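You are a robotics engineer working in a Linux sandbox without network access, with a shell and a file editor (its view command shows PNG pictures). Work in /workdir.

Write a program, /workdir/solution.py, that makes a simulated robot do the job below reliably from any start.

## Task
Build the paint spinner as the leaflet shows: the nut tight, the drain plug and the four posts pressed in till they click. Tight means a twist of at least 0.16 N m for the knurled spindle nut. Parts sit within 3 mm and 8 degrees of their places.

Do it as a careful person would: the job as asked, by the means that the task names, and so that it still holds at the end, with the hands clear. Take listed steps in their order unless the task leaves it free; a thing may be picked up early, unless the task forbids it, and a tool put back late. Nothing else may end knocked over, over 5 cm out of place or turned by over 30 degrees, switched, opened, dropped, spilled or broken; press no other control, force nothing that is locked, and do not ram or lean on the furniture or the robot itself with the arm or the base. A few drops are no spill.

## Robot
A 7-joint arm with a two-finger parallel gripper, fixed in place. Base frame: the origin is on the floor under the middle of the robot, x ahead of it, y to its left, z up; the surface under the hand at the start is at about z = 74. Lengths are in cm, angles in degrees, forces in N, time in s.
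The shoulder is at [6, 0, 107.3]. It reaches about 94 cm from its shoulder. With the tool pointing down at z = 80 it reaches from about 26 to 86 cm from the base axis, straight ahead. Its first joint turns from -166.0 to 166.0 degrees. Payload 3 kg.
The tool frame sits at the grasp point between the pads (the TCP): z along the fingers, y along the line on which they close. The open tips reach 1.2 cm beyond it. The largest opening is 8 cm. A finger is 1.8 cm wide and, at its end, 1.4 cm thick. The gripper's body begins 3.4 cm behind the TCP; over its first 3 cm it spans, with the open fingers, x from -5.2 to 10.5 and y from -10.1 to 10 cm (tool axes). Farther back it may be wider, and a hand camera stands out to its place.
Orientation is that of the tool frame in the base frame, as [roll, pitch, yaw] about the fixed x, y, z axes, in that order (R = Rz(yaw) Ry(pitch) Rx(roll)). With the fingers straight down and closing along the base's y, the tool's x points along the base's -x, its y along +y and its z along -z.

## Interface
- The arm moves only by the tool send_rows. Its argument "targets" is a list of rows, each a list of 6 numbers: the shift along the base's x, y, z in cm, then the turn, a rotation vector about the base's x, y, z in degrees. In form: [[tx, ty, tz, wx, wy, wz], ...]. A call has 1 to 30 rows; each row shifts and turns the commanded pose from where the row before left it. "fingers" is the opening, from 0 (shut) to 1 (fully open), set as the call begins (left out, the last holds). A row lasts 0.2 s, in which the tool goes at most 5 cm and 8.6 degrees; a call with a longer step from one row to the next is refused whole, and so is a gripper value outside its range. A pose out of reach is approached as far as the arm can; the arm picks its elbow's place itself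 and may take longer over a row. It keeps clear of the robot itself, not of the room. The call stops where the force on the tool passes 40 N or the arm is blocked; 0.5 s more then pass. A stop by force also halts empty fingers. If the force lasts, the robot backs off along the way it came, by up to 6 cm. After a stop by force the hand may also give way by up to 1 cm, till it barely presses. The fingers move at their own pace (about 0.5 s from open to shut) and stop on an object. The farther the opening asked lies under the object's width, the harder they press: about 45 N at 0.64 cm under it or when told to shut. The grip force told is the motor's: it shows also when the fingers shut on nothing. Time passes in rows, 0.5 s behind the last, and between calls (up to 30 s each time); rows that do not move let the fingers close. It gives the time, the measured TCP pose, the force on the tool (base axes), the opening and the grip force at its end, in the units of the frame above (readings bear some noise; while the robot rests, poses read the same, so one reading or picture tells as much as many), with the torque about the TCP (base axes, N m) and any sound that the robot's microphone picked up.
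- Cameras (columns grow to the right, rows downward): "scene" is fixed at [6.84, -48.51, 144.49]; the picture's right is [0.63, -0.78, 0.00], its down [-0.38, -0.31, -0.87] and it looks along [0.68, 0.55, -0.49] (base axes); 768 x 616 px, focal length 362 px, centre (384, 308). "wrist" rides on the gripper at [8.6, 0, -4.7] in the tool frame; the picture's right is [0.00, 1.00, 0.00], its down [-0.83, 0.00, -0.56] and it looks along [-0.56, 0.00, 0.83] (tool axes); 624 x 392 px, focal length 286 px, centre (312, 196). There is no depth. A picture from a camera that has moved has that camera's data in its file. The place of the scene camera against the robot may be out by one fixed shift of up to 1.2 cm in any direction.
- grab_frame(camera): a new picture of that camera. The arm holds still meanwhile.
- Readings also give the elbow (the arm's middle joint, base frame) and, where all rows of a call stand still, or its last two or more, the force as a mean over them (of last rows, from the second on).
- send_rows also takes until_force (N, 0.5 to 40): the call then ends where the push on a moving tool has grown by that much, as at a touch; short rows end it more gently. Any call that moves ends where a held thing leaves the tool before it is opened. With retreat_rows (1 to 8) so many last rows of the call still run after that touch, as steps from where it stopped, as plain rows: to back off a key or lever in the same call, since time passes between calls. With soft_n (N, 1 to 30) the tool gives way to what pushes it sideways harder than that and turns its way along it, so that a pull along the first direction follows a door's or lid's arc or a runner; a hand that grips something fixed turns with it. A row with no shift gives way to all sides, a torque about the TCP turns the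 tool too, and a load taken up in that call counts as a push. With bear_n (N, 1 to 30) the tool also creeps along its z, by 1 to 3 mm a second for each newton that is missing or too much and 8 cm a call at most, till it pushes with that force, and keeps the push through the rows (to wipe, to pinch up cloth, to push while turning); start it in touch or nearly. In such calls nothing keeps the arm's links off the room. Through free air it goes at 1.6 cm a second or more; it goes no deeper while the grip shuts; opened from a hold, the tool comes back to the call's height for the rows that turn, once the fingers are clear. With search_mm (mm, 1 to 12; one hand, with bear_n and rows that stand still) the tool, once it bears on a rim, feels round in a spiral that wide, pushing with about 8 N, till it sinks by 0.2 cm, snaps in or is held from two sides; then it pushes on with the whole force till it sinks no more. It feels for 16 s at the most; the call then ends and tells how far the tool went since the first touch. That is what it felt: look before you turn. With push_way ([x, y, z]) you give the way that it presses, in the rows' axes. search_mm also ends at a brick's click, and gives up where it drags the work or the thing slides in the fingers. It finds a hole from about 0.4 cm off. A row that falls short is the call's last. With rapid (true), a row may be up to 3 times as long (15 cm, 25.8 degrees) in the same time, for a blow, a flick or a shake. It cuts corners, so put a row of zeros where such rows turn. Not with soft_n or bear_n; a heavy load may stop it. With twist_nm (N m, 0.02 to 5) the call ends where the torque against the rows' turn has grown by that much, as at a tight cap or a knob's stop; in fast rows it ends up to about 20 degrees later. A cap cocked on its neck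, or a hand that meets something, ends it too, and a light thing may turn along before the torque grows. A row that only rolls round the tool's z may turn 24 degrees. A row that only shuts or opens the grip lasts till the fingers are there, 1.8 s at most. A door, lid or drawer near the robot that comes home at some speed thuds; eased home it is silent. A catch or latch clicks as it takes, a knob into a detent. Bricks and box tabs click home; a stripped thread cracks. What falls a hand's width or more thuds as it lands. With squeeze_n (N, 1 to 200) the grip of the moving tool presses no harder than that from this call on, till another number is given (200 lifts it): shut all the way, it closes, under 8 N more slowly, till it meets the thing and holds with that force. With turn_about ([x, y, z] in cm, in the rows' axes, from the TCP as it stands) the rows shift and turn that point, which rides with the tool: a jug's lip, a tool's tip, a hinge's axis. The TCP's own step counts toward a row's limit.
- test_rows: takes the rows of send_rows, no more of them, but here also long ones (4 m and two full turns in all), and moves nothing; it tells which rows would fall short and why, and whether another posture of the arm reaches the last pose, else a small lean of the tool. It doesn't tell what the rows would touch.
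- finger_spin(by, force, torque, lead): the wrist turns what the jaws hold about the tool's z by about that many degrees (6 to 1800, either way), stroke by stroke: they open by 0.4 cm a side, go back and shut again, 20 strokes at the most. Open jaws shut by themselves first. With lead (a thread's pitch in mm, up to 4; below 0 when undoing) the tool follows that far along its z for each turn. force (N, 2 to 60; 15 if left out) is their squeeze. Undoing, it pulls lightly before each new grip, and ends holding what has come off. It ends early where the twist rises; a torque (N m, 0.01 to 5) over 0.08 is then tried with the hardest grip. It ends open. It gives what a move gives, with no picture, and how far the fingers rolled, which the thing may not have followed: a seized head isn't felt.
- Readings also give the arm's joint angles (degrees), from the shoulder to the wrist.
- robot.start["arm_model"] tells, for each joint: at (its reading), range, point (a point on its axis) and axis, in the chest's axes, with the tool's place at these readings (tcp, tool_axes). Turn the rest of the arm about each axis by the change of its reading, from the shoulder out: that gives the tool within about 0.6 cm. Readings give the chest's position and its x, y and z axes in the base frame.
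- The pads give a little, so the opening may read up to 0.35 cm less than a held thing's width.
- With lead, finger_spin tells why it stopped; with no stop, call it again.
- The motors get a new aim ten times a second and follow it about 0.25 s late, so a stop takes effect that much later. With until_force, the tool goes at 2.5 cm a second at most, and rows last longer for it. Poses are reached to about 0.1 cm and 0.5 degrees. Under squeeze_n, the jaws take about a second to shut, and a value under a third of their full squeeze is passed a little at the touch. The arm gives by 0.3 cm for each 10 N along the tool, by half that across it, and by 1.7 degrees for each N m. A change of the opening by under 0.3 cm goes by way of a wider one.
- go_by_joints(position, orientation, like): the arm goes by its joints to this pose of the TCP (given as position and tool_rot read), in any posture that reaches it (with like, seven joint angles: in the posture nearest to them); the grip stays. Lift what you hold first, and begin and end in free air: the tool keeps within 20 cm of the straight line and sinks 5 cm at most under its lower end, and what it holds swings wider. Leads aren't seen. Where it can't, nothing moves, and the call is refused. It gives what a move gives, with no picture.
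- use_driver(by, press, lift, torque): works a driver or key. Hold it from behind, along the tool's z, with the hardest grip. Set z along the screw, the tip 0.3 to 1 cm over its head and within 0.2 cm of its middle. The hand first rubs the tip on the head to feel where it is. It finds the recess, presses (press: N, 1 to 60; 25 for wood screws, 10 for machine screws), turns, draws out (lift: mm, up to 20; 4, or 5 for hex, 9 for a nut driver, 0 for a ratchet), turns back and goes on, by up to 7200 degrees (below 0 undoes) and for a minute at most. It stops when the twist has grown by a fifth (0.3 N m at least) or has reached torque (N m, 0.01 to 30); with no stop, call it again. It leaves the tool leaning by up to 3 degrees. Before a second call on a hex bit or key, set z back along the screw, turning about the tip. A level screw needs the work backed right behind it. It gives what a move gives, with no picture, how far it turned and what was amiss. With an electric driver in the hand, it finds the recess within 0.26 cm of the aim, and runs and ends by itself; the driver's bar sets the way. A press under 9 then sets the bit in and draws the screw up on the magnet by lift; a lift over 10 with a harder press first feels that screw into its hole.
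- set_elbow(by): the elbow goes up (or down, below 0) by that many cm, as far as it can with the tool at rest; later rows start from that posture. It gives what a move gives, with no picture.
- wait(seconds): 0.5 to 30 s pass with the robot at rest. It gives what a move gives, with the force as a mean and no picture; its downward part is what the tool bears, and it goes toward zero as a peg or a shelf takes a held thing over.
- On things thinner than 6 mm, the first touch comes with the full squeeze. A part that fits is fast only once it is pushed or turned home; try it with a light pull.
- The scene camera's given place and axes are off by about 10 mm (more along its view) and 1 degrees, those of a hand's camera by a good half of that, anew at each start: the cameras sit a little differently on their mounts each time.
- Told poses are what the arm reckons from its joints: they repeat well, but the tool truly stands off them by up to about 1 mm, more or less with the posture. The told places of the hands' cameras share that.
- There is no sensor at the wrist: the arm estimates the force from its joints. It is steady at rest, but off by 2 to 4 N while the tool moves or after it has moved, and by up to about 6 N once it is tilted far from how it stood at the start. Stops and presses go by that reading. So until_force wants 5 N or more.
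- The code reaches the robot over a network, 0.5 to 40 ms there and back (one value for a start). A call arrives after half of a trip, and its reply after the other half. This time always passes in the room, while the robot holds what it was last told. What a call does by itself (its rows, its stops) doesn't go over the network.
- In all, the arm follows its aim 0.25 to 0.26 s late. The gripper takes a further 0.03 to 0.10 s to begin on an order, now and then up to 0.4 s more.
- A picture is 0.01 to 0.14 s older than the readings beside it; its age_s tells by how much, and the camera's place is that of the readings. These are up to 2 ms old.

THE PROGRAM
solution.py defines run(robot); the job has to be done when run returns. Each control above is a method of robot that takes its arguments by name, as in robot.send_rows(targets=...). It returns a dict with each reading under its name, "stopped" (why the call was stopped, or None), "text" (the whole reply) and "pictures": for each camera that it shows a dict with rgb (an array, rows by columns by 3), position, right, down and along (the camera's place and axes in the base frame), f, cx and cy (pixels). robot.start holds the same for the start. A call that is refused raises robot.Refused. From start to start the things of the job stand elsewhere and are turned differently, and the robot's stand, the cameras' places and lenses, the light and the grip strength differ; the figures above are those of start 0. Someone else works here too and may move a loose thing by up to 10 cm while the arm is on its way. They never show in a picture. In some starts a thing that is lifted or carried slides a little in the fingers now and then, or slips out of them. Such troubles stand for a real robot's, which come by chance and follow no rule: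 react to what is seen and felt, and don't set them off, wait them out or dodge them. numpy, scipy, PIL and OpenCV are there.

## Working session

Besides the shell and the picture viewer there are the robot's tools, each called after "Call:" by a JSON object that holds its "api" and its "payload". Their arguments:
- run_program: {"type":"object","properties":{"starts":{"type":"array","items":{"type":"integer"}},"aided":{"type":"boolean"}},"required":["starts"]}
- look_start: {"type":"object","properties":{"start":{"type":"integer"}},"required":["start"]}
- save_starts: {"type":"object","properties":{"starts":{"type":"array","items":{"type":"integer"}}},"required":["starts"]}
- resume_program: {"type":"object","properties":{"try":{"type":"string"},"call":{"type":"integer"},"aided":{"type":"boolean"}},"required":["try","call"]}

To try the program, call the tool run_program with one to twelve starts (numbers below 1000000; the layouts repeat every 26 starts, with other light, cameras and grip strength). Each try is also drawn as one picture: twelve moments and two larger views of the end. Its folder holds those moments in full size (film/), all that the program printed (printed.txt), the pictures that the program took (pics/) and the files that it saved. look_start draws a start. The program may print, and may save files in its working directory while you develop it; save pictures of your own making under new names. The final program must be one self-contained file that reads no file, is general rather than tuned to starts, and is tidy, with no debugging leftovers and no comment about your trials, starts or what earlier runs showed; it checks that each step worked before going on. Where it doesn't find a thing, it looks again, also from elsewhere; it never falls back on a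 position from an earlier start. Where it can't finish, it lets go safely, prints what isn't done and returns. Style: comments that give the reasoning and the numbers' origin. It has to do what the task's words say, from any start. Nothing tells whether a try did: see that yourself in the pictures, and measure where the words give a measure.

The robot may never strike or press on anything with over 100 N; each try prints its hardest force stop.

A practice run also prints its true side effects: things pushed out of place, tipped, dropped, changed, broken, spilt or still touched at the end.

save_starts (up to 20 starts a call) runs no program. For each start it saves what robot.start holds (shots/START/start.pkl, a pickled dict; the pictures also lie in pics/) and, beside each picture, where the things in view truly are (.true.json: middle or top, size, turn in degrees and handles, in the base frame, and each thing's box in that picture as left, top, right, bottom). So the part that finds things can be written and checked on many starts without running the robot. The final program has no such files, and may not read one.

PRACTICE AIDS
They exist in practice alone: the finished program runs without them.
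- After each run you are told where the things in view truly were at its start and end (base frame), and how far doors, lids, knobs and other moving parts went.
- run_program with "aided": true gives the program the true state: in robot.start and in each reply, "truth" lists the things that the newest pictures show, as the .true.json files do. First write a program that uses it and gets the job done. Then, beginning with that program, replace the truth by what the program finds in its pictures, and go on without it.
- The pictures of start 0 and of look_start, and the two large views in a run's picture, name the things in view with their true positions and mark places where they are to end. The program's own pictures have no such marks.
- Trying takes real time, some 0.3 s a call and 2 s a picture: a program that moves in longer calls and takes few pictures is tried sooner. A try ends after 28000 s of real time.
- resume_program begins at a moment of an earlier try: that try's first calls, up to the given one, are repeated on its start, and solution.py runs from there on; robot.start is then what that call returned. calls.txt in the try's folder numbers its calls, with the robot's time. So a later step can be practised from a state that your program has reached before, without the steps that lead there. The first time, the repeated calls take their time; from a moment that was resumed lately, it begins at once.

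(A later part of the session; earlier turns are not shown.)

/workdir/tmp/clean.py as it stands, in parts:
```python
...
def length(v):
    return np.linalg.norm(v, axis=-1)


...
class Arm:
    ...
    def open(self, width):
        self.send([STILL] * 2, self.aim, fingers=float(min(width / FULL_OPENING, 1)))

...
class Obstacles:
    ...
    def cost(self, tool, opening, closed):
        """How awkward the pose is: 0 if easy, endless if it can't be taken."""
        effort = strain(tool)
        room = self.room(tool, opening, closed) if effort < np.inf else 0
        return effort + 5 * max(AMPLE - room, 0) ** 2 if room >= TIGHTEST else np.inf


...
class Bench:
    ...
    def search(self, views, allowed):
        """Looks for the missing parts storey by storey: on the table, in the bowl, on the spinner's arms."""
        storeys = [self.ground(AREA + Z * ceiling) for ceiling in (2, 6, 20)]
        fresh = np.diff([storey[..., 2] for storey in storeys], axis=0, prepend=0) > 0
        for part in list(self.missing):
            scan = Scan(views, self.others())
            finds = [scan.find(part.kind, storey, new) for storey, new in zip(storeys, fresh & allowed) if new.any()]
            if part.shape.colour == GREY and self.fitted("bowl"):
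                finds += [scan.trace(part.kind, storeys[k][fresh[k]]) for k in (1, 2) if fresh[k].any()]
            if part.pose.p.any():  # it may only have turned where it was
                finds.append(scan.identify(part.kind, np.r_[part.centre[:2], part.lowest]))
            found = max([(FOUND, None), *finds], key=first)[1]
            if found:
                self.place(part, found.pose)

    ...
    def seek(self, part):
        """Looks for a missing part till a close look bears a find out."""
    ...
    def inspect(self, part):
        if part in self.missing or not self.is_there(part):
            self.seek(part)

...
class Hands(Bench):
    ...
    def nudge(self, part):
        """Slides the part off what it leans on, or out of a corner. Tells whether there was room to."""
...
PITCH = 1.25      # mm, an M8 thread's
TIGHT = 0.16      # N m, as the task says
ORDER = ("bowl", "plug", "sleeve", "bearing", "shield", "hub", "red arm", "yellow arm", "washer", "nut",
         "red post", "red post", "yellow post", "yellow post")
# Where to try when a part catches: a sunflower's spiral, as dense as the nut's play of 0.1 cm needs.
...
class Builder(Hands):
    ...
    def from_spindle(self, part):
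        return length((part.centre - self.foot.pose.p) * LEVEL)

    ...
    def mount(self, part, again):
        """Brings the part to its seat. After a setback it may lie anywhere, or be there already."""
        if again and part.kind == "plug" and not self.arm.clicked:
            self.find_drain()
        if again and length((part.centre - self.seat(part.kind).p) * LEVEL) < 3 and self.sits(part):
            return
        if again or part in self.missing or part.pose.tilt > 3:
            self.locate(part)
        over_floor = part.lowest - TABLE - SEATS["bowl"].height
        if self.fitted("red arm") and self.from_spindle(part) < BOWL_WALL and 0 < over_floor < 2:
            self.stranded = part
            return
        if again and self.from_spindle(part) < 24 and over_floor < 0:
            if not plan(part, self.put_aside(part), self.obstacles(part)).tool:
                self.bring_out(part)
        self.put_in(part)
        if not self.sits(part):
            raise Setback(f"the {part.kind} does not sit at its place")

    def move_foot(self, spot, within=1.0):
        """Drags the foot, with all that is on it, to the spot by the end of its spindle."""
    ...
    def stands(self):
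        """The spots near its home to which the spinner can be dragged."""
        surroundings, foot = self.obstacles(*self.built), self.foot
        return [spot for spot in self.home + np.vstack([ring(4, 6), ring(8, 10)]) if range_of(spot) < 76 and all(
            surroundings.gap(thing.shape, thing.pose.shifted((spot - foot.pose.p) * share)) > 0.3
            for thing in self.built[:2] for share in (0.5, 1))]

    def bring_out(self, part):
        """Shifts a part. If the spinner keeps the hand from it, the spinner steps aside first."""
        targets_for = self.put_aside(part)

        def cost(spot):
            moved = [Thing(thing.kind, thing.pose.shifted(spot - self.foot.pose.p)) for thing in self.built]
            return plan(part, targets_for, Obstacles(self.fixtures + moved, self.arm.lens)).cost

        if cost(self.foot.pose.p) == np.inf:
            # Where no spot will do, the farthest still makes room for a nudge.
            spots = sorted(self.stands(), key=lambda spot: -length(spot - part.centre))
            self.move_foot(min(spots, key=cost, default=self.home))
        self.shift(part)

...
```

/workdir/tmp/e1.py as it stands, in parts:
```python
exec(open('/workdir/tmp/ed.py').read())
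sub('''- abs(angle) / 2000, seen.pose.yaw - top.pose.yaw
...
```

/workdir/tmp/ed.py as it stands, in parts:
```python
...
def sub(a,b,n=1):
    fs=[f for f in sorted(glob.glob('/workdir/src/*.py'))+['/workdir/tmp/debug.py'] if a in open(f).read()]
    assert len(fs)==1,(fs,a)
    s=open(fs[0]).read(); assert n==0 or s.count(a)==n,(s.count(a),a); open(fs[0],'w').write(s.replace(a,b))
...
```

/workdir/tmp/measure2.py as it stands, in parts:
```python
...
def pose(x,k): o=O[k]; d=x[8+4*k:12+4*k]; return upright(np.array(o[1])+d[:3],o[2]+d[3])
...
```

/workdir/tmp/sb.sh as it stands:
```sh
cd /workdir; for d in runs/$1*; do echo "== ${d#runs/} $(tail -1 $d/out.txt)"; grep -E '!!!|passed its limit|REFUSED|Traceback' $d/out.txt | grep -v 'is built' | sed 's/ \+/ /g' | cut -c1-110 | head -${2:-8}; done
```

Call:
{"api": "run_program", "payload": {"starts": [400,401,402,403,404,405,406,407,408,409,410,411]}}

```text
start 400: the program ran to its end; ended at 1157 s after 610 calls; force stops 0; side effects: none; picture: runs/076_start400/film.png
truly, at the start (base frame, cm): splash bowl middle [56.9, 62.6, 76.5], turned -5.0 degrees; spacer sleeve middle [92.4, 1.2, 74.7], turned -152.0 degrees; ball bearing middle [60.2, -19.8, 74.5], turned 89.0 degrees; paint shield middle [84.8, -7.3, 74.6], turned -36.0 degrees; spinner hub middle [71.4, -2.2, 75.6], turned 57.0 degrees; wide washer middle [77.2, -4.5, 74.1], turned -96.0 degrees; red spinner arm middle [79.4, 10.3, 75.4], turned -3.0 degrees; yellow spinner arm middle [70.3, 4.3, 75.8], turned 5.0 degrees; drain plug middle [56.6, -14.2, 75.3], turned 52.0 degrees; red canvas post middle [80.8, 19.0, 76.0], turned 113.0 degrees; yellow canvas post middle [58.0, 44.2, 75.6], turned -8.0 degrees; yellow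 canvas post middle [49.0, 0.9, 75.6], turned 18.0 degrees; knurled spindle nut middle [75.6, -9.6, 74.7], turned 25.0 degrees
truly, at the end (base frame, cm): splash bowl middle [69.0, 33.0, 78.5], turned -89.0 degrees; spacer sleeve middle [69.0, 32.9, 80.9], turned 104.0 degrees; paint shield middle [69.0, 32.9, 83.3], turned -161.0 degrees; spinner hub middle [69.0, 33.0, 85.6], turned -2.0 degrees; wide washer middle [69.1, 32.9, 87.3], turned -76.0 degrees; red spinner arm middle [69.0, 33.0, 86.0], turned 88.0 degrees; yellow spinner arm middle [69.0, 33.0, 86.8], turned -3.0 degrees; drain plug middle [59.6, 32.9, 77.3], turned 52.0 degrees; red canvas post middle [69.3, 41.0, 87.7], turned -6.0 degrees; red canvas post middle [68.8, 25.0, 87.7], turned -158.0 degrees; yellow canvas post middle [77.0, 32.5, 88.1], turned 51.0 degrees; yellow canvas post middle [61.1, 33.4, 88.1], turned 47.0 degrees; knurled spindle nut middle [69.0, 33.0, 88.2], turned 54.0 degrees; cast spinner foot middle [69.0, 33.0, 81.4], turned -90.0 degrees

start 401: the program ran to its end; ended at 1066 s after 569 calls; force stops 0; side effects: none; picture: runs/076_start401/film.png
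truly, at the start (base frame, cm): splash bowl middle [69.3, 51.8, 76.5], turned -99.0 degrees; spacer sleeve middle [47.8, -16.7, 74.7], turned 145.0 degrees; ball bearing middle [89.5, -14.1, 74.5], turned 124.0 degrees; paint shield middle [81.7, -11.7, 74.6], turned -156.0 degrees; spinner hub middle [75.0, -26.0, 75.6], turned -87.0 degrees; wide washer middle [73.9, -8.2, 74.1], turned -83.0 degrees; red spinner arm middle [76.2, 5.1, 75.8], turned 4.0 degrees; yellow spinner arm middle [74.5, -0.1, 75.8], turned -1.0 degrees; drain plug middle [50.7, 26.3, 75.3], turned 147.0 degrees; red canvas post middle [62.8, 35.6, 76.0], turned 0.0 degrees; red canvas post middle [61.2, 16.7, 76.0], turned -169.0 degrees; yellow canvas post middle [64.2, 8.4, 74.7], turned 0.0 degrees; yellow canvas post middle [62.2, -13.4, 75.6], turned 151.0 degrees; knurled spindle nut middle [55.2, -3.6, 74.7], turned 80.0 degrees
truly, at the end (base frame, cm): splash bowl middle [74.1, 27.9, 78.5], turned -90.0 degrees; spacer sleeve middle [74.0, 28.0, 80.9], turned 166.0 degrees; paint shield middle [74.0, 28.0, 83.3], turned 57.0 degrees; spinner hub middle [74.0, 28.0, 85.6], turned -90.0 degrees; wide washer middle [74.0, 28.0, 87.3], turned -53.0 degrees; red spinner arm middle [74.0, 28.0, 86.0], turned 91.0 degrees; yellow spinner arm middle [74.0, 28.0, 86.8], turned 2.0 degrees; red canvas post middle [73.9, 36.0, 87.7], turned 60.0 degrees; red canvas post middle [74.1, 20.0, 87.7], turned -169.0 degrees; yellow canvas post middle [82.0, 28.3, 88.1], turned 152.0 degrees; yellow canvas post middle [66.1, 27.7, 88.1], turned 172.0 degrees; knurled spindle nut middle [74.0, 28.0, 88.2], turned 98.0 degrees; cast spinner foot middle [74.0, 28.0, 81.4], turned -90.0 degrees

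start 402: the program ran to its end; ended at 1149 s after 592 calls; force stops 0; side effects: none; picture: runs/076_start402/film.png
truly, at the start (base frame, cm): splash bowl middle [60.7, 43.4, 76.5], turned 85.0 degrees; spacer sleeve middle [76.8, 1.6, 74.7], turned -22.0 degrees; ball bearing middle [50.0, -29.4, 74.5], turned -4.0 degrees; paint shield middle [75.3, -38.0, 74.6], turned -64.0 degrees; spinner hub middle [60.1, -25.1, 75.6], turned -117.0 degrees; wide washer middle [83.6, -30.8, 74.1], turned -54.0 degrees; red spinner arm middle [73.7, -9.8, 75.8], turned 7.0 degrees; yellow spinner arm middle [75.2, -17.2, 75.8], turned 5.0 degrees; drain plug middle [68.9, 1.8, 75.3], turned -145.0 degrees; red canvas post middle [81.7, -23.1, 76.0], turned 60.0 degrees; red canvas post middle [63.4, 21.1, 76.0], turned -61.0 degrees; yellow canvas post middle [88.4, -18.6, 75.6], turned -6.0 degrees; yellow canvas post middle [52.2, -19.3, 75.6], turned 87.0 degrees; knurled spindle nut middle [92.0, -12.4, 74.7], turned -84.0 degrees; cast spinner foot middle [74.0, 13.0, 81.4], turned -90.0 degrees
truly, at the end (base frame, cm): splash bowl middle [73.9, 13.0, 78.5], turned -90.0 degrees; spacer sleeve middle [74.0, 13.0, 80.9], turned -71.0 degrees; paint shield middle [74.0, 13.0, 83.3], turned -163.0 degrees; spinner hub middle [74.0, 13.0, 85.6], turned 180.0 degrees; wide washer middle [74.0, 13.0, 87.3], turned -36.0 degrees; red spinner arm middle [74.0, 13.0, 86.0], turned 90.0 degrees; yellow spinner arm middle [74.1, 13.0, 86.8], turned -2.0 degrees; drain plug middle [64.5, 13.1, 77.3], turned -165.0 degrees; red canvas post middle [74.0, 5.0, 87.7], turned -99.0 degrees; red canvas post middle [74.0, 21.0, 87.7], turned 0.0 degrees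; yellow canvas post middle [82.0, 12.8, 88.1], turned 13.0 degrees; yellow canvas post middle [66.1, 13.3, 88.1], turned 97.0 degrees; knurled spindle nut middle [74.0, 13.0, 88.2], turned 156.0 degrees; cast spinner foot middle [74.0, 13.0, 81.4], turned -90.0 degrees

start 403: the program ran to its end; ended at 1453 s after 796 calls; force stops 0; side effects: none; picture: runs/076_start403/film.png
truly, at the start (base frame, cm): splash bowl middle [17.6, 77.4, 76.5], turned 109.0 degrees; spacer sleeve middle [67.5, 48.0, 74.7], turned 57.0 degrees; ball bearing middle [60.9, 20.9, 74.5], turned -22.0 degrees; paint shield middle [78.6, 18.1, 74.6], turned 167.0 degrees; spinner hub middle [31.5, 38.5, 75.6], turned -92.0 degrees; wide washer middle [78.0, 32.6, 74.1], turned -63.0 degrees; red spinner arm middle [60.9, 48.3, 75.8], turned 49.0 degrees; yellow spinner arm middle [72.2, 44.3, 74.4], turned 38.0 degrees; drain plug middle [71.0, 51.8, 75.3], turned 44.0 degrees; red canvas post middle [64.9, 26.5, 76.0], turned 162.0 degrees; red canvas post middle [52.5, 53.4, 76.0], turned 55.0 degrees; yellow canvas post middle [55.5, 27.1, 75.6], turned 38.0 degrees; yellow canvas post middle [72.1, 36.0, 75.6], turned -177.0 degrees; knurled spindle nut middle [54.1, 32.5, 74.7], turned -79.0 degrees
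truly, at the end (base frame, cm): splash bowl middle [43.4, 61.3, 78.5], turned -46.0 degrees; spacer sleeve middle [43.3, 61.4, 80.9], turned 67.0 degrees; paint shield middle [43.3, 61.4, 83.3], turned -134.0 degrees; spinner hub middle [43.3, 61.4, 85.6], turned -49.0 degrees; wide washer middle [43.3, 61.4, 87.3], turned 165.0 degrees; red spinner arm middle [43.3, 61.5, 86.0], turned 131.0 degrees; yellow spinner arm middle [43.3, 61.5, 86.8], turned 42.0 degrees; drain plug middle [36.7, 54.8, 77.3], turned -116.0 degrees; red canvas post middle [48.6, 55.4, 87.7], turned -148.0 degrees; red canvas post middle [38.0, 67.5, 87.7], turned 96.0 degrees; yellow canvas post middle [49.3, 66.8, 88.1], turned 97.0 degrees; yellow canvas post middle [37.3, 56.1, 88.1], turned -178.0 degrees; knurled spindle nut middle [43.3, 61.4, 88.2], turned -75.0 degrees; cast spinner foot middle [43.3, 61.4, 81.4], turned -46.0 degrees

start 404: the program ran to its end; ended at 1361 s after 733 calls; force stops 0; side effects: none; picture: runs/076_start404/film.png
truly, at the start (base frame, cm): splash bowl middle [60.2, 48.1, 76.5], turned -4.0 degrees; spacer sleeve middle [48.1, -2.0, 74.7], turned 157.0 degrees; ball bearing middle [37.4, -2.4, 74.5], turned 56.0 degrees; paint shield middle [60.0, -33.6, 74.6], turned 92.0 degrees; spinner hub middle [89.1, -14.6, 75.6], turned -56.0 degrees; wide washer middle [58.5, -14.0, 74.1], turned -60.0 degrees; red spinner arm middle [56.4, 6.2, 74.4], turned 5.0 degrees; yellow spinner arm middle [72.7, -13.0, 75.6], turned 9.0 degrees; drain plug middle [49.8, -6.3, 75.3], turned -3.0 degrees; red canvas post middle [56.9, -3.2, 76.0], turned 25.0 degrees; red canvas post middle [68.7, 32.0, 76.0], turned -68.0 degrees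; yellow canvas post middle [83.4, 19.5, 75.6], turned 81.0 degrees; yellow canvas post middle [82.0, -5.9, 75.6], turned 117.0 degrees; knurled spindle nut middle [63.7, -25.5, 74.7], turned -82.0 degrees
truly, at the end (base frame, cm): splash bowl middle [69.0, 18.1, 78.5], turned -89.0 degrees; spacer sleeve middle [69.0, 18.0, 80.9], turned 170.0 degrees; paint shield middle [69.0, 18.0, 83.3], turned 112.0 degrees; spinner hub middle [69.0, 18.0, 85.6], turned -89.0 degrees; wide washer middle [69.0, 18.0, 87.3], turned -71.0 degrees; red spinner arm middle [68.9, 18.0, 86.0], turned 92.0 degrees; yellow spinner arm middle [69.0, 18.0, 86.8], turned 1.0 degrees; drain plug middle [59.6, 18.0, 77.3], turned -48.0 degrees; red canvas post middle [68.7, 26.0, 87.7], turned 45.0 degrees; red canvas post middle [69.2, 10.0, 87.7], turned -18.0 degrees; yellow canvas post middle [61.0, 17.9, 88.1], turned 145.0 degrees; yellow canvas post middle [77.0, 18.1, 88.1], turned 127.0 degrees; knurled spindle nut middle [69.0, 18.0, 88.2], turned -61.0 degrees; cast spinner foot middle [69.0, 18.0, 81.4], turned -90.0 degrees

start 405: the program ran to its end; ended at 1577 s after 873 calls; force stops 0; side effects: none; picture: runs/076_start405/film.png
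truly, at the start (base frame, cm): splash bowl middle [57.7, 51.5, 76.5], turned -74.0 degrees; spacer sleeve middle [59.8, -11.2, 74.7], turned -147.0 degrees; ball bearing middle [54.2, 15.4, 74.5], turned 109.0 degrees; paint shield middle [46.6, -13.0, 74.6], turned -165.0 degrees; spinner hub middle [90.0, -10.5, 75.6], turned 52.0 degrees; wide washer middle [75.5, -23.4, 74.1], turned -92.0 degrees; red spinner arm middle [65.4, -0.9, 75.5], turned -2.0 degrees; yellow spinner arm middle [75.5, -6.6, 75.8], turned -2.0 degrees; drain plug middle [81.7, 35.0, 75.3], turned -37.0 degrees; red canvas post middle [69.6, 11.3, 76.0], turned 23.0 degrees; red canvas post middle [87.0, 15.8, 76.0], turned 46.0 degrees; yellow canvas post middle [58.7, 7.3, 75.6], turned 87.0 degrees; yellow canvas post middle [65.2, 12.3, 75.6], turned -67.0 degrees; knurled spindle nut middle [50.2, 9.3, 74.7], turned -12.0 degrees; cast spinner foot middle [74.0, 23.0, 81.4], turned -90.0 degrees
truly, at the end (base frame, cm): splash bowl middle [73.9, 22.7, 78.5], turned -93.0 degrees; spacer sleeve middle [74.0, 22.8, 80.9], turned 164.0 degrees; paint shield middle [74.0, 22.8, 83.3], turned -144.0 degrees; spinner hub middle [74.0, 22.8, 85.6], turned -179.0 degrees; wide washer middle [74.0, 22.8, 87.3], turned -146.0 degrees; red spinner arm middle [74.0, 22.8, 86.0], turned 91.0 degrees; yellow spinner arm middle [74.0, 22.8, 86.8], turned 1.0 degrees; drain plug middle [64.5, 23.2, 77.3], turned -19.0 degrees; red canvas post middle [73.8, 30.8, 87.7], turned 85.0 degrees; red canvas post middle [74.2, 14.8, 87.7], turned -4.0 degrees; yellow canvas post middle [66.0, 22.7, 88.1], turned 106.0 degrees; yellow canvas post middle [82.0, 22.9, 88.1], turned -137.0 degrees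; knurled spindle nut middle [74.0, 22.8, 88.2], turned 6.0 degrees; cast spinner foot middle [74.0, 22.8, 81.4], turned -91.0 degrees

start 406: the program ran to its end; ended at 1466 s after 790 calls; force stops 0; side effects: none; picture: runs/076_start406/film.png
truly, at the start (base frame, cm): splash bowl middle [79.0, -12.0, 76.5], turned -56.0 degrees; spacer sleeve middle [48.4, -27.6, 74.7], turned 65.0 degrees; ball bearing middle [42.2, -67.3, 74.5], turned 171.0 degrees; paint shield middle [31.3, -42.2, 74.6], turned -35.0 degrees; spinner hub middle [67.7, -49.0, 75.6], turned -171.0 degrees; wide washer middle [26.3, -56.2, 74.1], turned -144.0 degrees; red spinner arm middle [44.3, -52.0, 75.8], turned -42.0 degrees; yellow spinner arm middle [41.5, -56.8, 75.8], turned -45.0 degrees; drain plug middle [22.9, -61.3, 75.3], turned 134.0 degrees; red canvas post middle [49.0, -51.6, 75.3], turned -27.0 degrees; red canvas post middle [45.6, -23.2, 76.0], turned -77.0 degrees; yellow canvas post middle [49.6, -32.4, 75.6], turned -171.0 degrees; yellow canvas post middle [55.9, -61.1, 75.6], turned -61.0 degrees; knurled spindle nut middle [36.6, -71.5, 74.7], turned 95.0 degrees; cast spinner foot middle [61.5, -36.1, 81.4], turned -135.0 degrees
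truly, at the end (base frame, cm): splash bowl middle [61.5, -35.9, 78.5], turned -133.0 degrees; spacer sleeve middle [61.5, -36.0, 80.9], turned -87.0 degrees; paint shield middle [61.5, -36.0, 83.3], turned -64.0 degrees; spinner hub middle [61.5, -36.0, 85.6], turned -131.0 degrees; wide washer middle [61.5, -36.0, 87.3], turned 81.0 degrees; red spinner arm middle [61.5, -35.9, 86.0], turned 49.0 degrees; yellow spinner arm middle [61.6, -36.0, 86.8], turned -41.0 degrees; drain plug middle [54.7, -29.4, 77.3], turned 94.0 degrees; red canvas post middle [56.3, -41.9, 87.7], turned 127.0 degrees; red canvas post middle [66.8, -29.9, 87.7], turned -106.0 degrees; yellow canvas post middle [55.5, -30.7, 88.1], turned 129.0 degrees; yellow canvas post middle [67.6, -41.2, 88.1], turned 169.0 degrees; knurled spindle nut middle [61.5, -36.0, 88.2], turned 70.0 degrees; cast spinner foot middle [61.5, -36.0, 81.4], turned -135.0 degrees

start 407: the program ran to its end; ended at 1230 s after 662 calls; force stops 0; side effects: none; picture: runs/076_start407/film.png
truly, at the start (base frame, cm): splash bowl middle [53.2, 37.2, 76.5], turned -107.0 degrees; spacer sleeve middle [48.1, -4.2, 74.7], turned 83.0 degrees; ball bearing middle [48.7, -31.5, 74.5], turned 96.0 degrees; paint shield middle [77.0, -31.4, 74.6], turned -150.0 degrees; spinner hub middle [47.8, -24.5, 75.6], turned -121.0 degrees; wide washer middle [68.4, -28.6, 74.1], turned -69.0 degrees; red spinner arm middle [72.4, -14.3, 75.8], turned -5.0 degrees; yellow spinner arm middle [69.5, -20.8, 75.8], turned 0.0 degrees; drain plug middle [54.8, 5.2, 75.3], turned 65.0 degrees; red canvas post middle [57.7, -24.4, 76.0], turned 90.0 degrees; red canvas post middle [78.1, -2.7, 76.0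], turned -78.0 degrees; yellow canvas post middle [56.2, -10.8, 75.6], turned 163.0 degrees; yellow canvas post middle [94.1, -11.4, 75.6], turned -30.0 degrees; knurled spindle nut middle [53.6, -0.4, 74.7], turned -60.0 degrees; cast spinner foot middle [69.0, 8.0, 81.4], turned -90.0 degrees
truly, at the end (base frame, cm): splash bowl middle [69.3, 8.1, 78.5], turned -89.0 degrees; spacer sleeve middle [69.2, 8.1, 80.9], turned 85.0 degrees; paint shield middle [69.2, 8.0, 83.3], turned -141.0 degrees; spinner hub middle [69.2, 8.1, 85.6], turned 180.0 degrees; wide washer middle [69.2, 8.1, 87.3], turned -66.0 degrees; red spinner arm middle [69.2, 8.1, 86.0], turned 90.0 degrees; yellow spinner arm middle [69.2, 8.1, 86.8], turned -1.0 degrees; drain plug middle [59.9, 7.9, 77.3], turned -115.0 degrees; red canvas post middle [69.2, 0.1, 87.7], turned 90.0 degrees; red canvas post middle [69.3, 16.1, 87.7], turned 164.0 degrees; yellow canvas post middle [77.2, 7.9, 88.1], turned 110.0 degrees; yellow canvas post middle [61.2, 8.3, 88.1], turned -107.0 degrees; knurled spindle nut middle [69.2, 8.1, 88.2], turned -51.0 degrees; cast spinner foot middle [69.2, 8.1, 81.4], turned -82.0 degrees

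start 408: the program ran to its end; ended at 1265 s after 666 calls; force stops 0; side effects: none; picture: runs/076_start408/film.png
truly, at the start (base frame, cm): splash bowl middle [62.7, 45.8, 76.5], turned 147.0 degrees; spacer sleeve middle [81.7, -3.2, 74.7], turned -138.0 degrees; ball bearing middle [72.1, -38.7, 74.5], turned -151.0 degrees; paint shield middle [55.1, -10.9, 74.6], turned 168.0 degrees; spinner hub middle [49.0, 17.4, 75.6], turned 28.0 degrees; wide washer middle [78.7, -24.8, 74.1], turned -110.0 degrees; red spinner arm middle [67.0, -4.1, 75.8], turned 3.0 degrees; yellow spinner arm middle [71.0, -11.4, 75.8], turned 4.0 degrees; drain plug middle [55.3, 21.8, 75.3], turned -132.0 degrees; red canvas post middle [80.6, -17.8, 76.0], turned 152.0 degrees; red canvas post middle [75.6, 5.0, 74.7], turned -179.0 degrees; yellow canvas post middle [55.9, 4.9, 75.6], turned 148.0 degrees; yellow canvas post middle [86.6, 7.9, 75.6], turned 80.0 degrees; knurled spindle nut middle [61.9, 4.3, 74.7], turned -42.0 degrees
truly, at the end (base frame, cm): splash bowl middle [68.9, 18.0, 78.5], turned -87.0 degrees; spacer sleeve middle [69.0, 18.0, 80.9], turned -117.0 degrees; paint shield middle [69.0, 18.0, 83.3], turned -173.0 degrees; spinner hub middle [69.0, 18.1, 85.6], turned -2.0 degrees; wide washer middle [69.0, 18.0, 87.3], turned -116.0 degrees; red spinner arm middle [69.0, 18.1, 86.0], turned 88.0 degrees; yellow spinner arm middle [69.0, 18.1, 86.8], turned -2.0 degrees; drain plug middle [59.5, 17.4, 77.3], turned 66.0 degrees; red canvas post middle [69.3, 26.1, 87.7], turned 174.0 degrees; red canvas post middle [68.8, 10.1, 87.7], turned 115.0 degrees; yellow canvas post middle [77.0, 17.8, 88.1], turned 77.0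 degrees; yellow canvas post middle [61.0, 18.3, 88.1], turned 139.0 degrees; knurled spindle nut middle [69.0, 18.0, 88.2], turned 67.0 degrees; cast spinner foot middle [69.0, 18.0, 81.4], turned -90.0 degrees

start 409: the program ran to its end; ended at 1367 s after 715 calls; force stops 0; side effects: none; picture: runs/076_start409/film.png
truly, at the start (base frame, cm): splash bowl middle [87.4, 5.5, 76.5], turned 88.0 degrees; spacer sleeve middle [79.3, -41.1, 74.7], turned -109.0 degrees; ball bearing middle [39.9, -33.4, 74.5], turned 44.0 degrees; paint shield middle [23.9, -48.7, 74.6], turned 105.0 degrees; spinner hub middle [49.1, -64.8, 75.6], turned -159.0 degrees; wide washer middle [48.0, -52.5, 74.1], turned -128.0 degrees; red spinner arm middle [49.9, -34.5, 75.4], turned -49.0 degrees; yellow spinner arm middle [58.6, -53.1, 75.4], turned -33.0 degrees; drain plug middle [55.9, -27.3, 75.3], turned 73.0 degrees; red canvas post middle [47.6, -21.4, 76.0], turned -78.0 degrees; red canvas post middle [35.0, -58.2, 76.0], turned -44.0 degrees; yellow canvas post middle [40.0, -46.3, 75.6], turned 9.0 degrees; yellow canvas post middle [45.2, -48.5, 75.6], turned -93.0 degrees; knurled spindle nut middle [46.9, -58.6, 74.7], turned -119.0 degrees
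truly, at the end (base frame, cm): splash bowl middle [72.0, -25.5, 78.5], turned -136.0 degrees; spacer sleeve middle [72.2, -25.5, 80.9], turned 16.0 degrees; paint shield middle [72.1, -25.5, 83.3], turned 84.0 degrees; spinner hub middle [72.1, -25.5, 85.6], turned 136.0 degrees; wide washer middle [72.1, -25.4, 87.3], turned 24.0 degrees; red spinner arm middle [72.2, -25.5, 86.0], turned 46.0 degrees; yellow spinner arm middle [72.2, -25.5, 86.8], turned -44.0 degrees; drain plug middle [65.5, -18.7, 77.3], turned -177.0 degrees; red canvas post middle [77.7, -19.8, 87.7], turned -97.0 degrees; red canvas post middle [66.6, -31.2, 87.7], turned -74.0 degrees; yellow canvas post middle [66.4, -19.9, 88.1], turned -11.0 degrees; yellow canvas post middle [77.9, -31.0, 88.1], turned -128.0 degrees; knurled spindle nut middle [72.1, -25.5, 88.2], turned -135.0 degrees; cast spinner foot middle [72.1, -25.5, 81.4], turned -135.0 degrees

start 410: the program ran to its end; ended at 1081 s after 549 calls; force stops 0; side effects: none; picture: runs/076_start410/film.png
truly, at the start (base frame, cm): splash bowl middle [62.1, 50.7, 76.5], turned 62.0 degrees; spacer sleeve middle [91.6, -3.1, 74.7], turned -143.0 degrees; ball bearing middle [49.3, 7.3, 74.5], turned 124.0 degrees; paint shield middle [84.6, -15.0, 74.6], turned 29.0 degrees; spinner hub middle [70.7, -11.9, 75.6], turned -134.0 degrees; wide washer middle [77.2, -15.0, 74.1], turned -95.0 degrees; red spinner arm middle [76.0, 1.0, 75.8], turned -4.0 degrees; yellow spinner arm middle [76.7, -4.8, 75.8], turned 5.0 degrees; drain plug middle [83.5, -27.6, 75.3], turned -141.0 degrees; red canvas post middle [55.1, 2.4, 76.0], turned 168.0 degrees; red canvas post middle [94.5, 1.8, 76.0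], turned 98.0 degrees; yellow canvas post middle [54.5, -12.7, 75.6], turned 138.0 degrees; yellow canvas post middle [55.7, -23.5, 75.6], turned 90.0 degrees; knurled spindle nut middle [69.8, -27.1, 74.7], turned 134.0 degrees
truly, at the end (base frame, cm): splash bowl middle [74.1, 22.9, 78.5], turned -90.0 degrees; spacer sleeve middle [74.0, 23.0, 80.9], turned 40.0 degrees; paint shield middle [74.0, 23.0, 83.3], turned 59.0 degrees; spinner hub middle [74.0, 23.0, 85.6], turned -180.0 degrees; wide washer middle [74.0, 23.0, 87.3], turned -86.0 degrees; red spinner arm middle [74.0, 23.0, 86.0], turned 90.0 degrees; yellow spinner arm middle [74.1, 23.0, 86.8], turned 0.0 degrees; drain plug middle [64.7, 22.9, 77.3], turned 65.0 degrees; red canvas post middle [74.0, 31.0, 87.7], turned -171.0 degrees; red canvas post middle [74.0, 15.0, 87.7], turned -172.0 degrees; yellow canvas post middle [82.1, 23.1, 88.1], turned 157.0 degrees; yellow canvas post middle [66.1, 23.0, 88.1], turned 111.0 degrees; knurled spindle nut middle [74.0, 23.0, 88.2], turned 154.0 degrees; cast spinner foot middle [74.0, 23.0, 81.4], turned -90.0 degrees

start 411: the program ran to its end; ended at 1057 s after 531 calls; force stops 0; side effects: none; picture: runs/076_start411/film.png
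truly, at the start (base frame, cm): splash bowl middle [52.0, 47.9, 76.5], turned -97.0 degrees; spacer sleeve middle [55.0, -26.3, 74.7], turned -174.0 degrees; ball bearing middle [49.2, -18.9, 74.5], turned -138.0 degrees; paint shield middle [76.0, -15.8, 74.6], turned -118.0 degrees; spinner hub middle [84.4, -10.8, 75.6], turned 29.0 degrees; wide washer middle [61.1, -14.4, 74.1], turned -91.0 degrees; red spinner arm middle [72.1, 1.6, 75.8], turned 2.0 degrees; yellow spinner arm middle [70.5, -5.5, 75.8], turned -1.0 degrees; drain plug middle [59.2, 2.0, 75.3], turned 110.0 degrees; red canvas post middle [51.4, 27.4, 76.0], turned -24.0 degrees; red canvas post middle [54.2, -5.4, 76.0], turned -76.0 degrees; yellow canvas post middle [55.8, 20.6, 75.6], turned 177.0 degrees; yellow canvas post middle [50.7, 8.0, 75.6], turned 14.0 degrees; knurled spindle nut middle [60.5, -19.5, 74.7], turned -128.0 degrees; cast spinner foot middle [69.0, 23.0, 81.4], turned -90.0 degrees
truly, at the end (base frame, cm): splash bowl middle [69.0, 22.9, 78.5], turned -92.0 degrees; spacer sleeve middle [69.0, 23.0, 80.9], turned -153.0 degrees; paint shield middle [69.0, 23.0, 83.3], turned -98.0 degrees; spinner hub middle [69.0, 23.0, 85.6], turned -89.0 degrees; wide washer middle [69.0, 23.0, 87.3], turned -120.0 degrees; red spinner arm middle [69.0, 23.1, 86.0], turned 91.0 degrees; yellow spinner arm middle [69.1, 23.1, 86.8], turned 1.0 degrees; drain plug middle [59.6, 23.3, 77.3], turned 59.0 degrees; red canvas post middle [68.8, 31.1, 87.7], turned 7.0 degrees; red canvas post middle [69.2, 15.1, 87.7], turned -66.0 degrees; yellow canvas post middle [77.1, 23.2, 88.1], turned 146.0 degrees; yellow canvas post middle [61.1, 22.9, 88.1], turned 34.0 degrees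; knurled spindle nut middle [69.0, 23.0, 88.2], turned -108.0 degrees; cast spinner foot middle [69.0, 23.0, 81.4], turned -90.0 degrees
```

```bash
cd /workdir && sh tmp/sb.sh 076 8; grep -h "twist" runs/076*/out.txt | grep -v finger_spin | awk '{print $NF}' | tr '\n' ' '; echo; grep -n "plug" runs/076_start401/out.txt | cut -c1-150; grep -c "snap" runs/076*/out.txt
```

```text
== 076_start400  610 END clock 1156.8 cpu 104 pictures 102
 261 !!! Setback: the shield has moved. 
== 076_start401  569 END clock 1065.9 cpu 96 pictures 98
 209 !!! Setback: the shield has moved. 
== 076_start402  592 END clock 1149.0 cpu 104 pictures 95
== 076_start403  796 END clock 1452.5 cpu 153 pictures 138
 182 !!! Setback: the hand did not get through (stopped in row 4: the force on the tool changed by as much as 
 197 !!! NOT THERE bearing [ 8.67 89.74 75.49] tilt 44
== 076_start404  733 END clock 1360.9 cpu 131 pictures 129
 151 !!! Setback: the yellow post slipped out of the fingers. 
 274 !!! Setback: the fingers missed the plug. 
== 076_start405  873 END clock 1576.9 cpu 145 pictures 152
 259 !!! Setback: the plug slipped out of the fingers. 
 282 !!! SITS NOT plug [64.36 23.34 77.64] tilt 0 | foot [73.96 23.06]
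 320 !!! Setback: the plug has moved. 
 464 !!! Setback: the fingers missed the sleeve. 
== 076_start406  790 END clock 1466.1 cpu 134 pictures 138
 225 !!! Setback: the fingers missed the bearing. 
 273 !!! Setback: the bearing slipped out of the fingers. 
 464 !!! Setback: the washer has swung round in the fingers. 
 634 !!! Setback: the red post does not click. 
== 076_start407  662 END clock 1230.3 cpu 148 pictures 109
== 076_start408  666 END clock 1265.5 cpu 130 pictures 118
 217 !!! Setback: the sleeve has moved. 
 419 !!! Setback: the washer slipped out of the fingers. 
== 076_start409  715 END clock 1367.0 cpu 151 pictures 135
 282 !!! Setback: the hub slipped out of the fingers. 
 348 !!! Setback: the red arm slipped out of the fingers. 
 448 !!! Setback: the washer slipped out of the fingers. 
 634 !!! Setback: the yellow post slipped out of the fingers. 
== 076_start410  549 END clock 1081.2 cpu 93 pictures 85
== 076_start411  531 END clock 1056.8 cpu 98 pictures 85
0.35 0.27 0.23 0.08 0.00 0.23 0.29 0.11 0.17 0.00 0.19 0.26 0.18 0.00 0.00 0.29 0.00 0.12 0.00 0.00 0.29 0.00 0.17 0.00 0.00 0.27 0.29 0.17 0.12 0.00 0.29 0.20 0.29 0.15 0.06 0.25 0.27 0.14 0.12 -0.04 0.29 0.31 0.27 0.00 0.12 0.29 0.25 0.00 0.00 0.00 0.23 0.41 0.24 0.14 0.00 0.28 0.29 0.21 0.22 0.00 
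14: 125 mount plug 0
15: 125   pick plug cost 0.1 lean 2/2 play 1.8 at [50.82 26.36 76.85]
16: 128     confirm support 0.92 plug [50.8  26.36 75.35] tilt 0
18: 148   sits plug [64.76 27.99 77.3 ] tilt 0 | foot [74.06 27.98]
runs/076_start400/out.txt:5
runs/076_start401/out.txt:5
runs/076_start402/out.txt:5
runs/076_start403/out.txt:5
runs/076_start404/out.txt:5
runs/076_start405/out.txt:5
runs/076_start406/out.txt:5
runs/076_start407/out.txt:5
runs/076_start408/out.txt:5
runs/076_start409/out.txt:5
runs/076_start410/out.txt:5
runs/076_start411/out.txt:5
```

View /workdir/runs/076_start401/film.png

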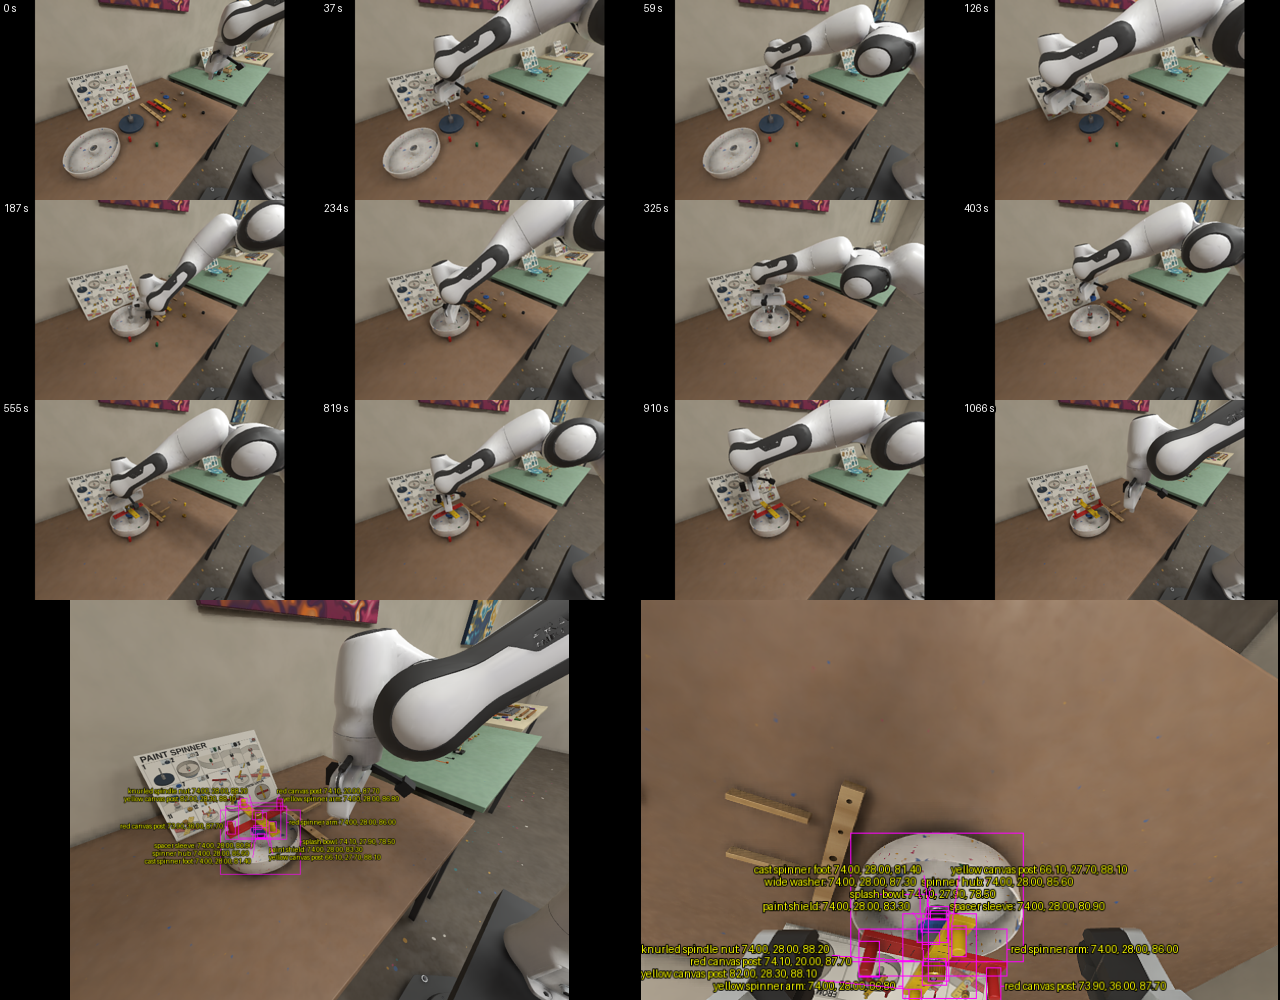

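```bash
cd /workdir; sed -n 1,48p runs/076_start403/out.txt | cut -c1-190; grep -E "^(17[6-9]|18[0-4]) " runs/076_start403/io.txt | cut -c1-300; echo; sed -n 1,25p runs/076_start407/out.txt | cut -c1-170
```

```text
   0 survey 0
  40   find_foot support 0.88 foot [43.01 61.62 81.45] tilt 0
  68 lens [ 0.64 -0.28  0.74 -0.21 -0.47  0.22] missing [] cpu 25
  68    foot [42.99 61.61 81.45] tilt 0
  68    bearing [ 8.67 89.74 75.49] tilt 44
  68 make_room 0
  68   bring_out red post
  68     shift red post
  68       pick red post cost 0.0 lean 0/0 play 1.8 at [52.39 53.5  77.3 ]
  72         confirm support 0.87 red post [52.44 53.49 76.05] tilt 0
  78       set_down
  95         inspected red post [18.55 50.95 76.05] tilt 0
  95   bring_out red arm
  95     shift red arm
  95       pick red arm cost 0.2 lean 0/0 play 0.9 at [60.78 48.46 76.77]
  99         confirm support 0.83 red arm [60.81 48.43 75.81] tilt 0
 106       set_down
 123         inspected red arm [60.58 12.67 74.4 ] tilt 1
 123   bring_out bearing
 155     foot now foot [44.82 58.37 81.45] tilt 0
 155     shift bearing
 155       nudge bearing
 155       rake bearing
 166         inspected yellow arm [72.09 44.46 74.43] tilt 0
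 175         inspected red arm [60.61 12.65 74.42] tilt 1
 175         pick red arm cost 9.4 lean 45/45 play 1.8 at [64.46 14.05 75.69]
 179           confirm support 0.91 red arm [60.63 12.67 74.42] tilt 1
 182           ~ send_rows [64.55, 14.07, 76.33] F [-4.0, -2.0, 3.0] w 4.61   stopped in row 4: the force on the tool changed by as much as was asked; the commanded pose now lies on the row'
 182 !!! Setback: the hand did not get through (stopped in row 4: the force on the tool changed by as much as was asked; the commanded pose now lies on the row's line, as far along as the to
 182 make_room 1
 197     LOSE look bearing [ 8.67 89.74 75.49] tilt 44
 197   !!! NOT THERE bearing [ 8.67 89.74 75.49] tilt 44
 197   seek bearing
 229     LOSE look red arm [60.61 12.65 74.42] tilt 1
 252     inspected bearing [60.9  20.99 74.5 ] tilt 0
 252   bring_out bearing
 252     shift bearing
 252       pick bearing cost 0.0 lean 0/0 play 1.8 at [60.9  20.99 75.35]
 256         confirm support 0.91 bearing [60.86 21.   74.5 ] tilt 0
 263       set_down
 278         inspected bearing [59.36 19.87 74.5 ] tilt 0
 310 foot now foot [43.23 61.48 81.45] tilt 0
 310 mount bowl 0
 310   pick bowl cost 0.0 lean 0/0 play 1.8 at [17.43 65.62 77.6 ]
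 316     confirm support 0.93 bowl [17.45 77.45 76.52] tilt 0
 333   ~ send_rows [52.61, 54.43, 79.73] F [-3.1, 0.0, -0.4] w 0.29   stopped in row 8: the force on the tool changed by as much as was asked; the commanded pose now lies on the row's line, 
 341     sits support 0.91 bowl [43.22 61.61 78.53] tilt 0
 341   sits bowl [43.22 61.61 78.53] tilt 0 | foot [43.23 61.48]
176 send_r {'targets': ([3.65, 3.13, -6.19, -16.3, 22.65, -39.61], 10), 'fingers': 1.0} -> 305.7 [63.4, 13.01, 85.46] [172.1, -35.1, -145.0] F [0.2, -0.9, 1.7] T [0.06, -0.1, -0.03] w 7.99 0.1 j [12, 45, 2, 82, -6, 89, -16]  
177 send_r {'targets': ([1.06, 1.0, -2.06, -9.11, 6.31, -9.8], 3), 'fingers': 1.0} -> 306.8 [64.42, 14.09, 83.4] [178.9, -44.9, -159.0] F [-1.7, -2.2, 2.4] T [0.09, -0.29, -0.15] w 7.99 0.1 j [15, 58, 0, 62, -4, 104, -5]  
178 send_r {'targets': ([-0.0, -0.0, -0.69, -0.0, -0.0, -0.0], 1)} -> 307.5 [64.43, 14.08, 82.67] [178.8, -45.1, -158.8] F [-0.6, -0.5, 4.0] T [0.07, -0.3, 0.01] w 7.99 0.0 j [15, 59, 0, 62, -4, 104, -5]  
180 send_r {'targets': ([0.0, 0.0, 0.0, 0.0, 0.0, 0.0], 2), 'fingers': 0.5750000000000003} -> 308.7 [64.42, 14.07, 82.66] [178.8, -45.1, -158.8] F [-1.2, -0.8, 4.9] T [0.14, -0.42, -0.01] w 4.61 0.0 j [15, 59, 0, 62, -4, 104, -5]  
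181 send_r {'targets': ([0.0, 0.0, -6.4, 0.0, 0.0, 0.0], 13), 'until_force': 6} -> 311.8 [64.51, 14.06, 76.33] [178.9, -45.1, -158.9] F [-0.2, -1.2, 4.1] T [0.09, -0.18, 0.03] w 4.61 0.1 j [15, 67, 0, 58, -4, 100, -5]  
182 send_r {'targets': ([0.0, 0.0, -0.6, 0.0, 0.0, 0.0], 5), 'until_force': 6} -> 313.1 [64.55, 14.07, 76.33] [178.9, -45.1, -158.9] F [-4.0, -2.0, 3.0] T [0.12, -0.29, 0.01] w 4.61 0.1 j [15, 67, 0, 58, -4, 100, -5] stopped in row 4: the force on the tool changed by as much as was asked; the comman
183 send_r {'targets': ([0.0, 0.0, 5.17, 0.0, 0.0, 0.0], 3)} -> 321.6 [64.4, 14.04, 81.47] [178.8, -45.0, -158.8] F [-0.8, -0.6, 1.1] T [0.0, -0.1, 0.05] w 4.61 0.0 j [15, 60, 0, 62, -4, 103, -5]  
184 send_r {'targets': ([-4.17, 26.34, 0.15, 18.24, -12.59, 30.16], 10), 'fingers': 1.0} -> 324.1 [60.31, 40.35, 81.64] [170.7, -23.8, -124.2] F [-1.2, -2.3, 1.5] T [0.2, -0.1, 0.0] w 7.99 0.0 j [30, 59, 11, 62, -8, 85, -14]  

   0 survey 0
  42   find_foot support 0.92 foot [69.02  8.01 81.45] tilt 0
  77 lens [-0.08 -0.5  -1.09  0.37 -0.12 -0.52] missing [] cpu 24
  77    foot [69.03  8.01 81.45] tilt 0
  77 make_room 0
  77   bring_out yellow post
 108     foot now foot [62.71 12.8  81.45] tilt 0
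 108     shift yellow post
 108       nudge yellow post
 118         LOSE find_again yellow post [ 94.15 -11.42  75.65] tilt 0
 118         seek yellow post
 147           inspected yellow post [ 92.66 -11.29  74.79] tilt 89
 147   bring_out yellow post
 147     shift yellow post
 147       pick yellow post cost 9.9 lean 40/49 play 0.9 at [ 91.72 -11.16  75.69]
 152         confirm support 0.89 yellow post [ 92.6  -11.28  74.79] tilt 89
 159       set_down
 179         inspected yellow post [ 58.3  -33.02  74.81] tilt 92
 212 foot now foot [69.22  8.09 81.45] tilt 0
 212 mount bowl 0
 212   pick bowl cost 0.0 lean 0/0 play 1.8 at [53.2  49.05 77.6 ]
 217     confirm support 0.97 bowl [53.21 37.17 76.52] tilt 0
 234   ~ send_rows [65.52, 19.34, 79.68] F [-1.5, 0.9, -2.0] w 0.38   stopped in row 8: the force on the tool changed by as much as was asked; the commanded pose now lies
 242     sits support 0.93 bowl [69.29  8.12 78.5 ] tilt 0
 242   sits bowl [69.29  8.12 78.5 ] tilt 0 | foot [69.22  8.09]
```

```bash
cd /workdir && python - <<'E'
exec(open('tmp/ed.py').read())
sub('''            # Where no spot will do, the farthest still makes room for a nudge.
            spots = sorted(self.stands(), key=lambda spot: -length(spot - part.centre))
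            self.move_foot(min(spots, key=cost, default=self.home))
''','''            spot = min(self.stands(), key=lambda spot: (cost(spot), -length(spot - part.centre)), default=self.home)
            # Where no spot will do for a grip, the farthest still makes room to nudge a part that is close by.
            if cost(spot) < np.inf or self.from_spindle(part) < CLOSE_BY:
                self.move_foot(spot)
''')
sub("if again and self.from_spindle(part) < 24 and over_floor < 0:","if again and self.from_spindle(part) < CLOSE_BY and over_floor < 0:")
sub('''TIGHT = 0.16      # N m, as the task says
''','''TIGHT = 0.16      # N m, as the task says
CLOSE_BY = 24     # from the spindle: the bowl's radius and half the hand's width
''')
sub('''        for part in list(self.missing):
            if part in self.missing:
                self.seek(part)
''','''        for part in self.missing + self.loose:
            if part in self.missing or part.pose.tilt > 3:  # free to lean, a shape also fits things that it isn't
                self.inspect(part)
''')
E
grep -n "def find" -A42 src/e_find.py | head -120; grep -n "is_level" -B1 -A3 src/c_parts.py
```

```text
105:    def find(self, kind, area, allowed):
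106-        best = FOUND, None
107-        for spot in self.spots(kind, area, allowed)[:5]:
108-            best = max(best, self.identify(kind, spot), key=first)
109-            if best[0] > 0.7:
110-                break
111-        return best
112-
113-    def trace(self, kind, places):
114-        """Finds a thing at one of the places by its edges alone, as it takes for grey on grey."""
115-        near, best = self.nearest(places.mean(0)), (FOUND, None)
116-        shifts = (places[:, None] + square(0.14, 0.133)).reshape(-1, 3) - places.mean(0)
117-        for R in itertools.chain(*lies(kind)):
118-            thing = Thing(kind).put(places.mean(0), R)
119-            if near.views and thing.lean < 1:
120-                thing.pose.p[2] += thing.centre[2] - thing.lowest
121-                slide(thing, near.views, shifts, [])
122-                best = max(best, near.judge(thing, thing.pose.tilt > 1), key=first)
123-            if best[0] > 0.7:
124-                break
125-        return best
126-
127-    def table(self, area):
128-        """Which points of the lattice lie on the table top, a finger's width from its edge."""
129-        bare = ndimage.binary_opening(self.share(BARE, area) > 0.5, iterations=8)
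130-        patches = ndimage.label(bare)[0]
131-        largest = np.argwhere(patches == np.bincount(patches[bare], minlength=1).argmax())
132-        top = np.zeros(bare.shape, np.uint8)
133-        cv2.fillConvexPoly(top, cv2.convexHull(np.int32(largest[:, ::-1])), 1)
134-        return ndimage.binary_erosion(top, iterations=6)
135-
136-    def leaflet(self, area, table):
137-        """The leaflet stands where the bare table ends in the longest straight line of white."""
138-        area, table = area[::3, ::3], table[::3, ::3]
139-        white, bare = (np.float32(self.share(colour, area) * table) for colour in (GREY, BARE))
140-        window = lattice(*[np.arange(-23, 24) * length(area[1, 0] - area[0, 0])] * 2, [0])[:, :, 0]
141-        merits = []
142-        for yaw in range(-90, 90, 3):
143-            behind, along, _ = np.moveaxis(window @ turn(Z * yaw), -1, 0)
144-            bands = [np.float32((abs(behind - offset) < 1.5) & (abs(along) < 21)) for offset in (1.5, -1.5)]
145-            merits.append(np.prod([cv2.filter2D(a, -1, b / b.sum()) for a, b in zip((white, bare), bands)], 0))
146-        k, i, j = np.unravel_index(np.argmax(merits), np.shape(merits))
147-        R = turn(Z * (3 * k - 90)) @ turn(-Y * 60)  # it leans back by 30 degrees
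71-    @property
72:    def is_level(self):
73-        return abs(wrap(self.pose.tilt, 180)) < 10
74-
75-    @property
--
94-def is_flat_washer(part):
95:    return part.kind == "washer" and part.is_level
96-
97-
```

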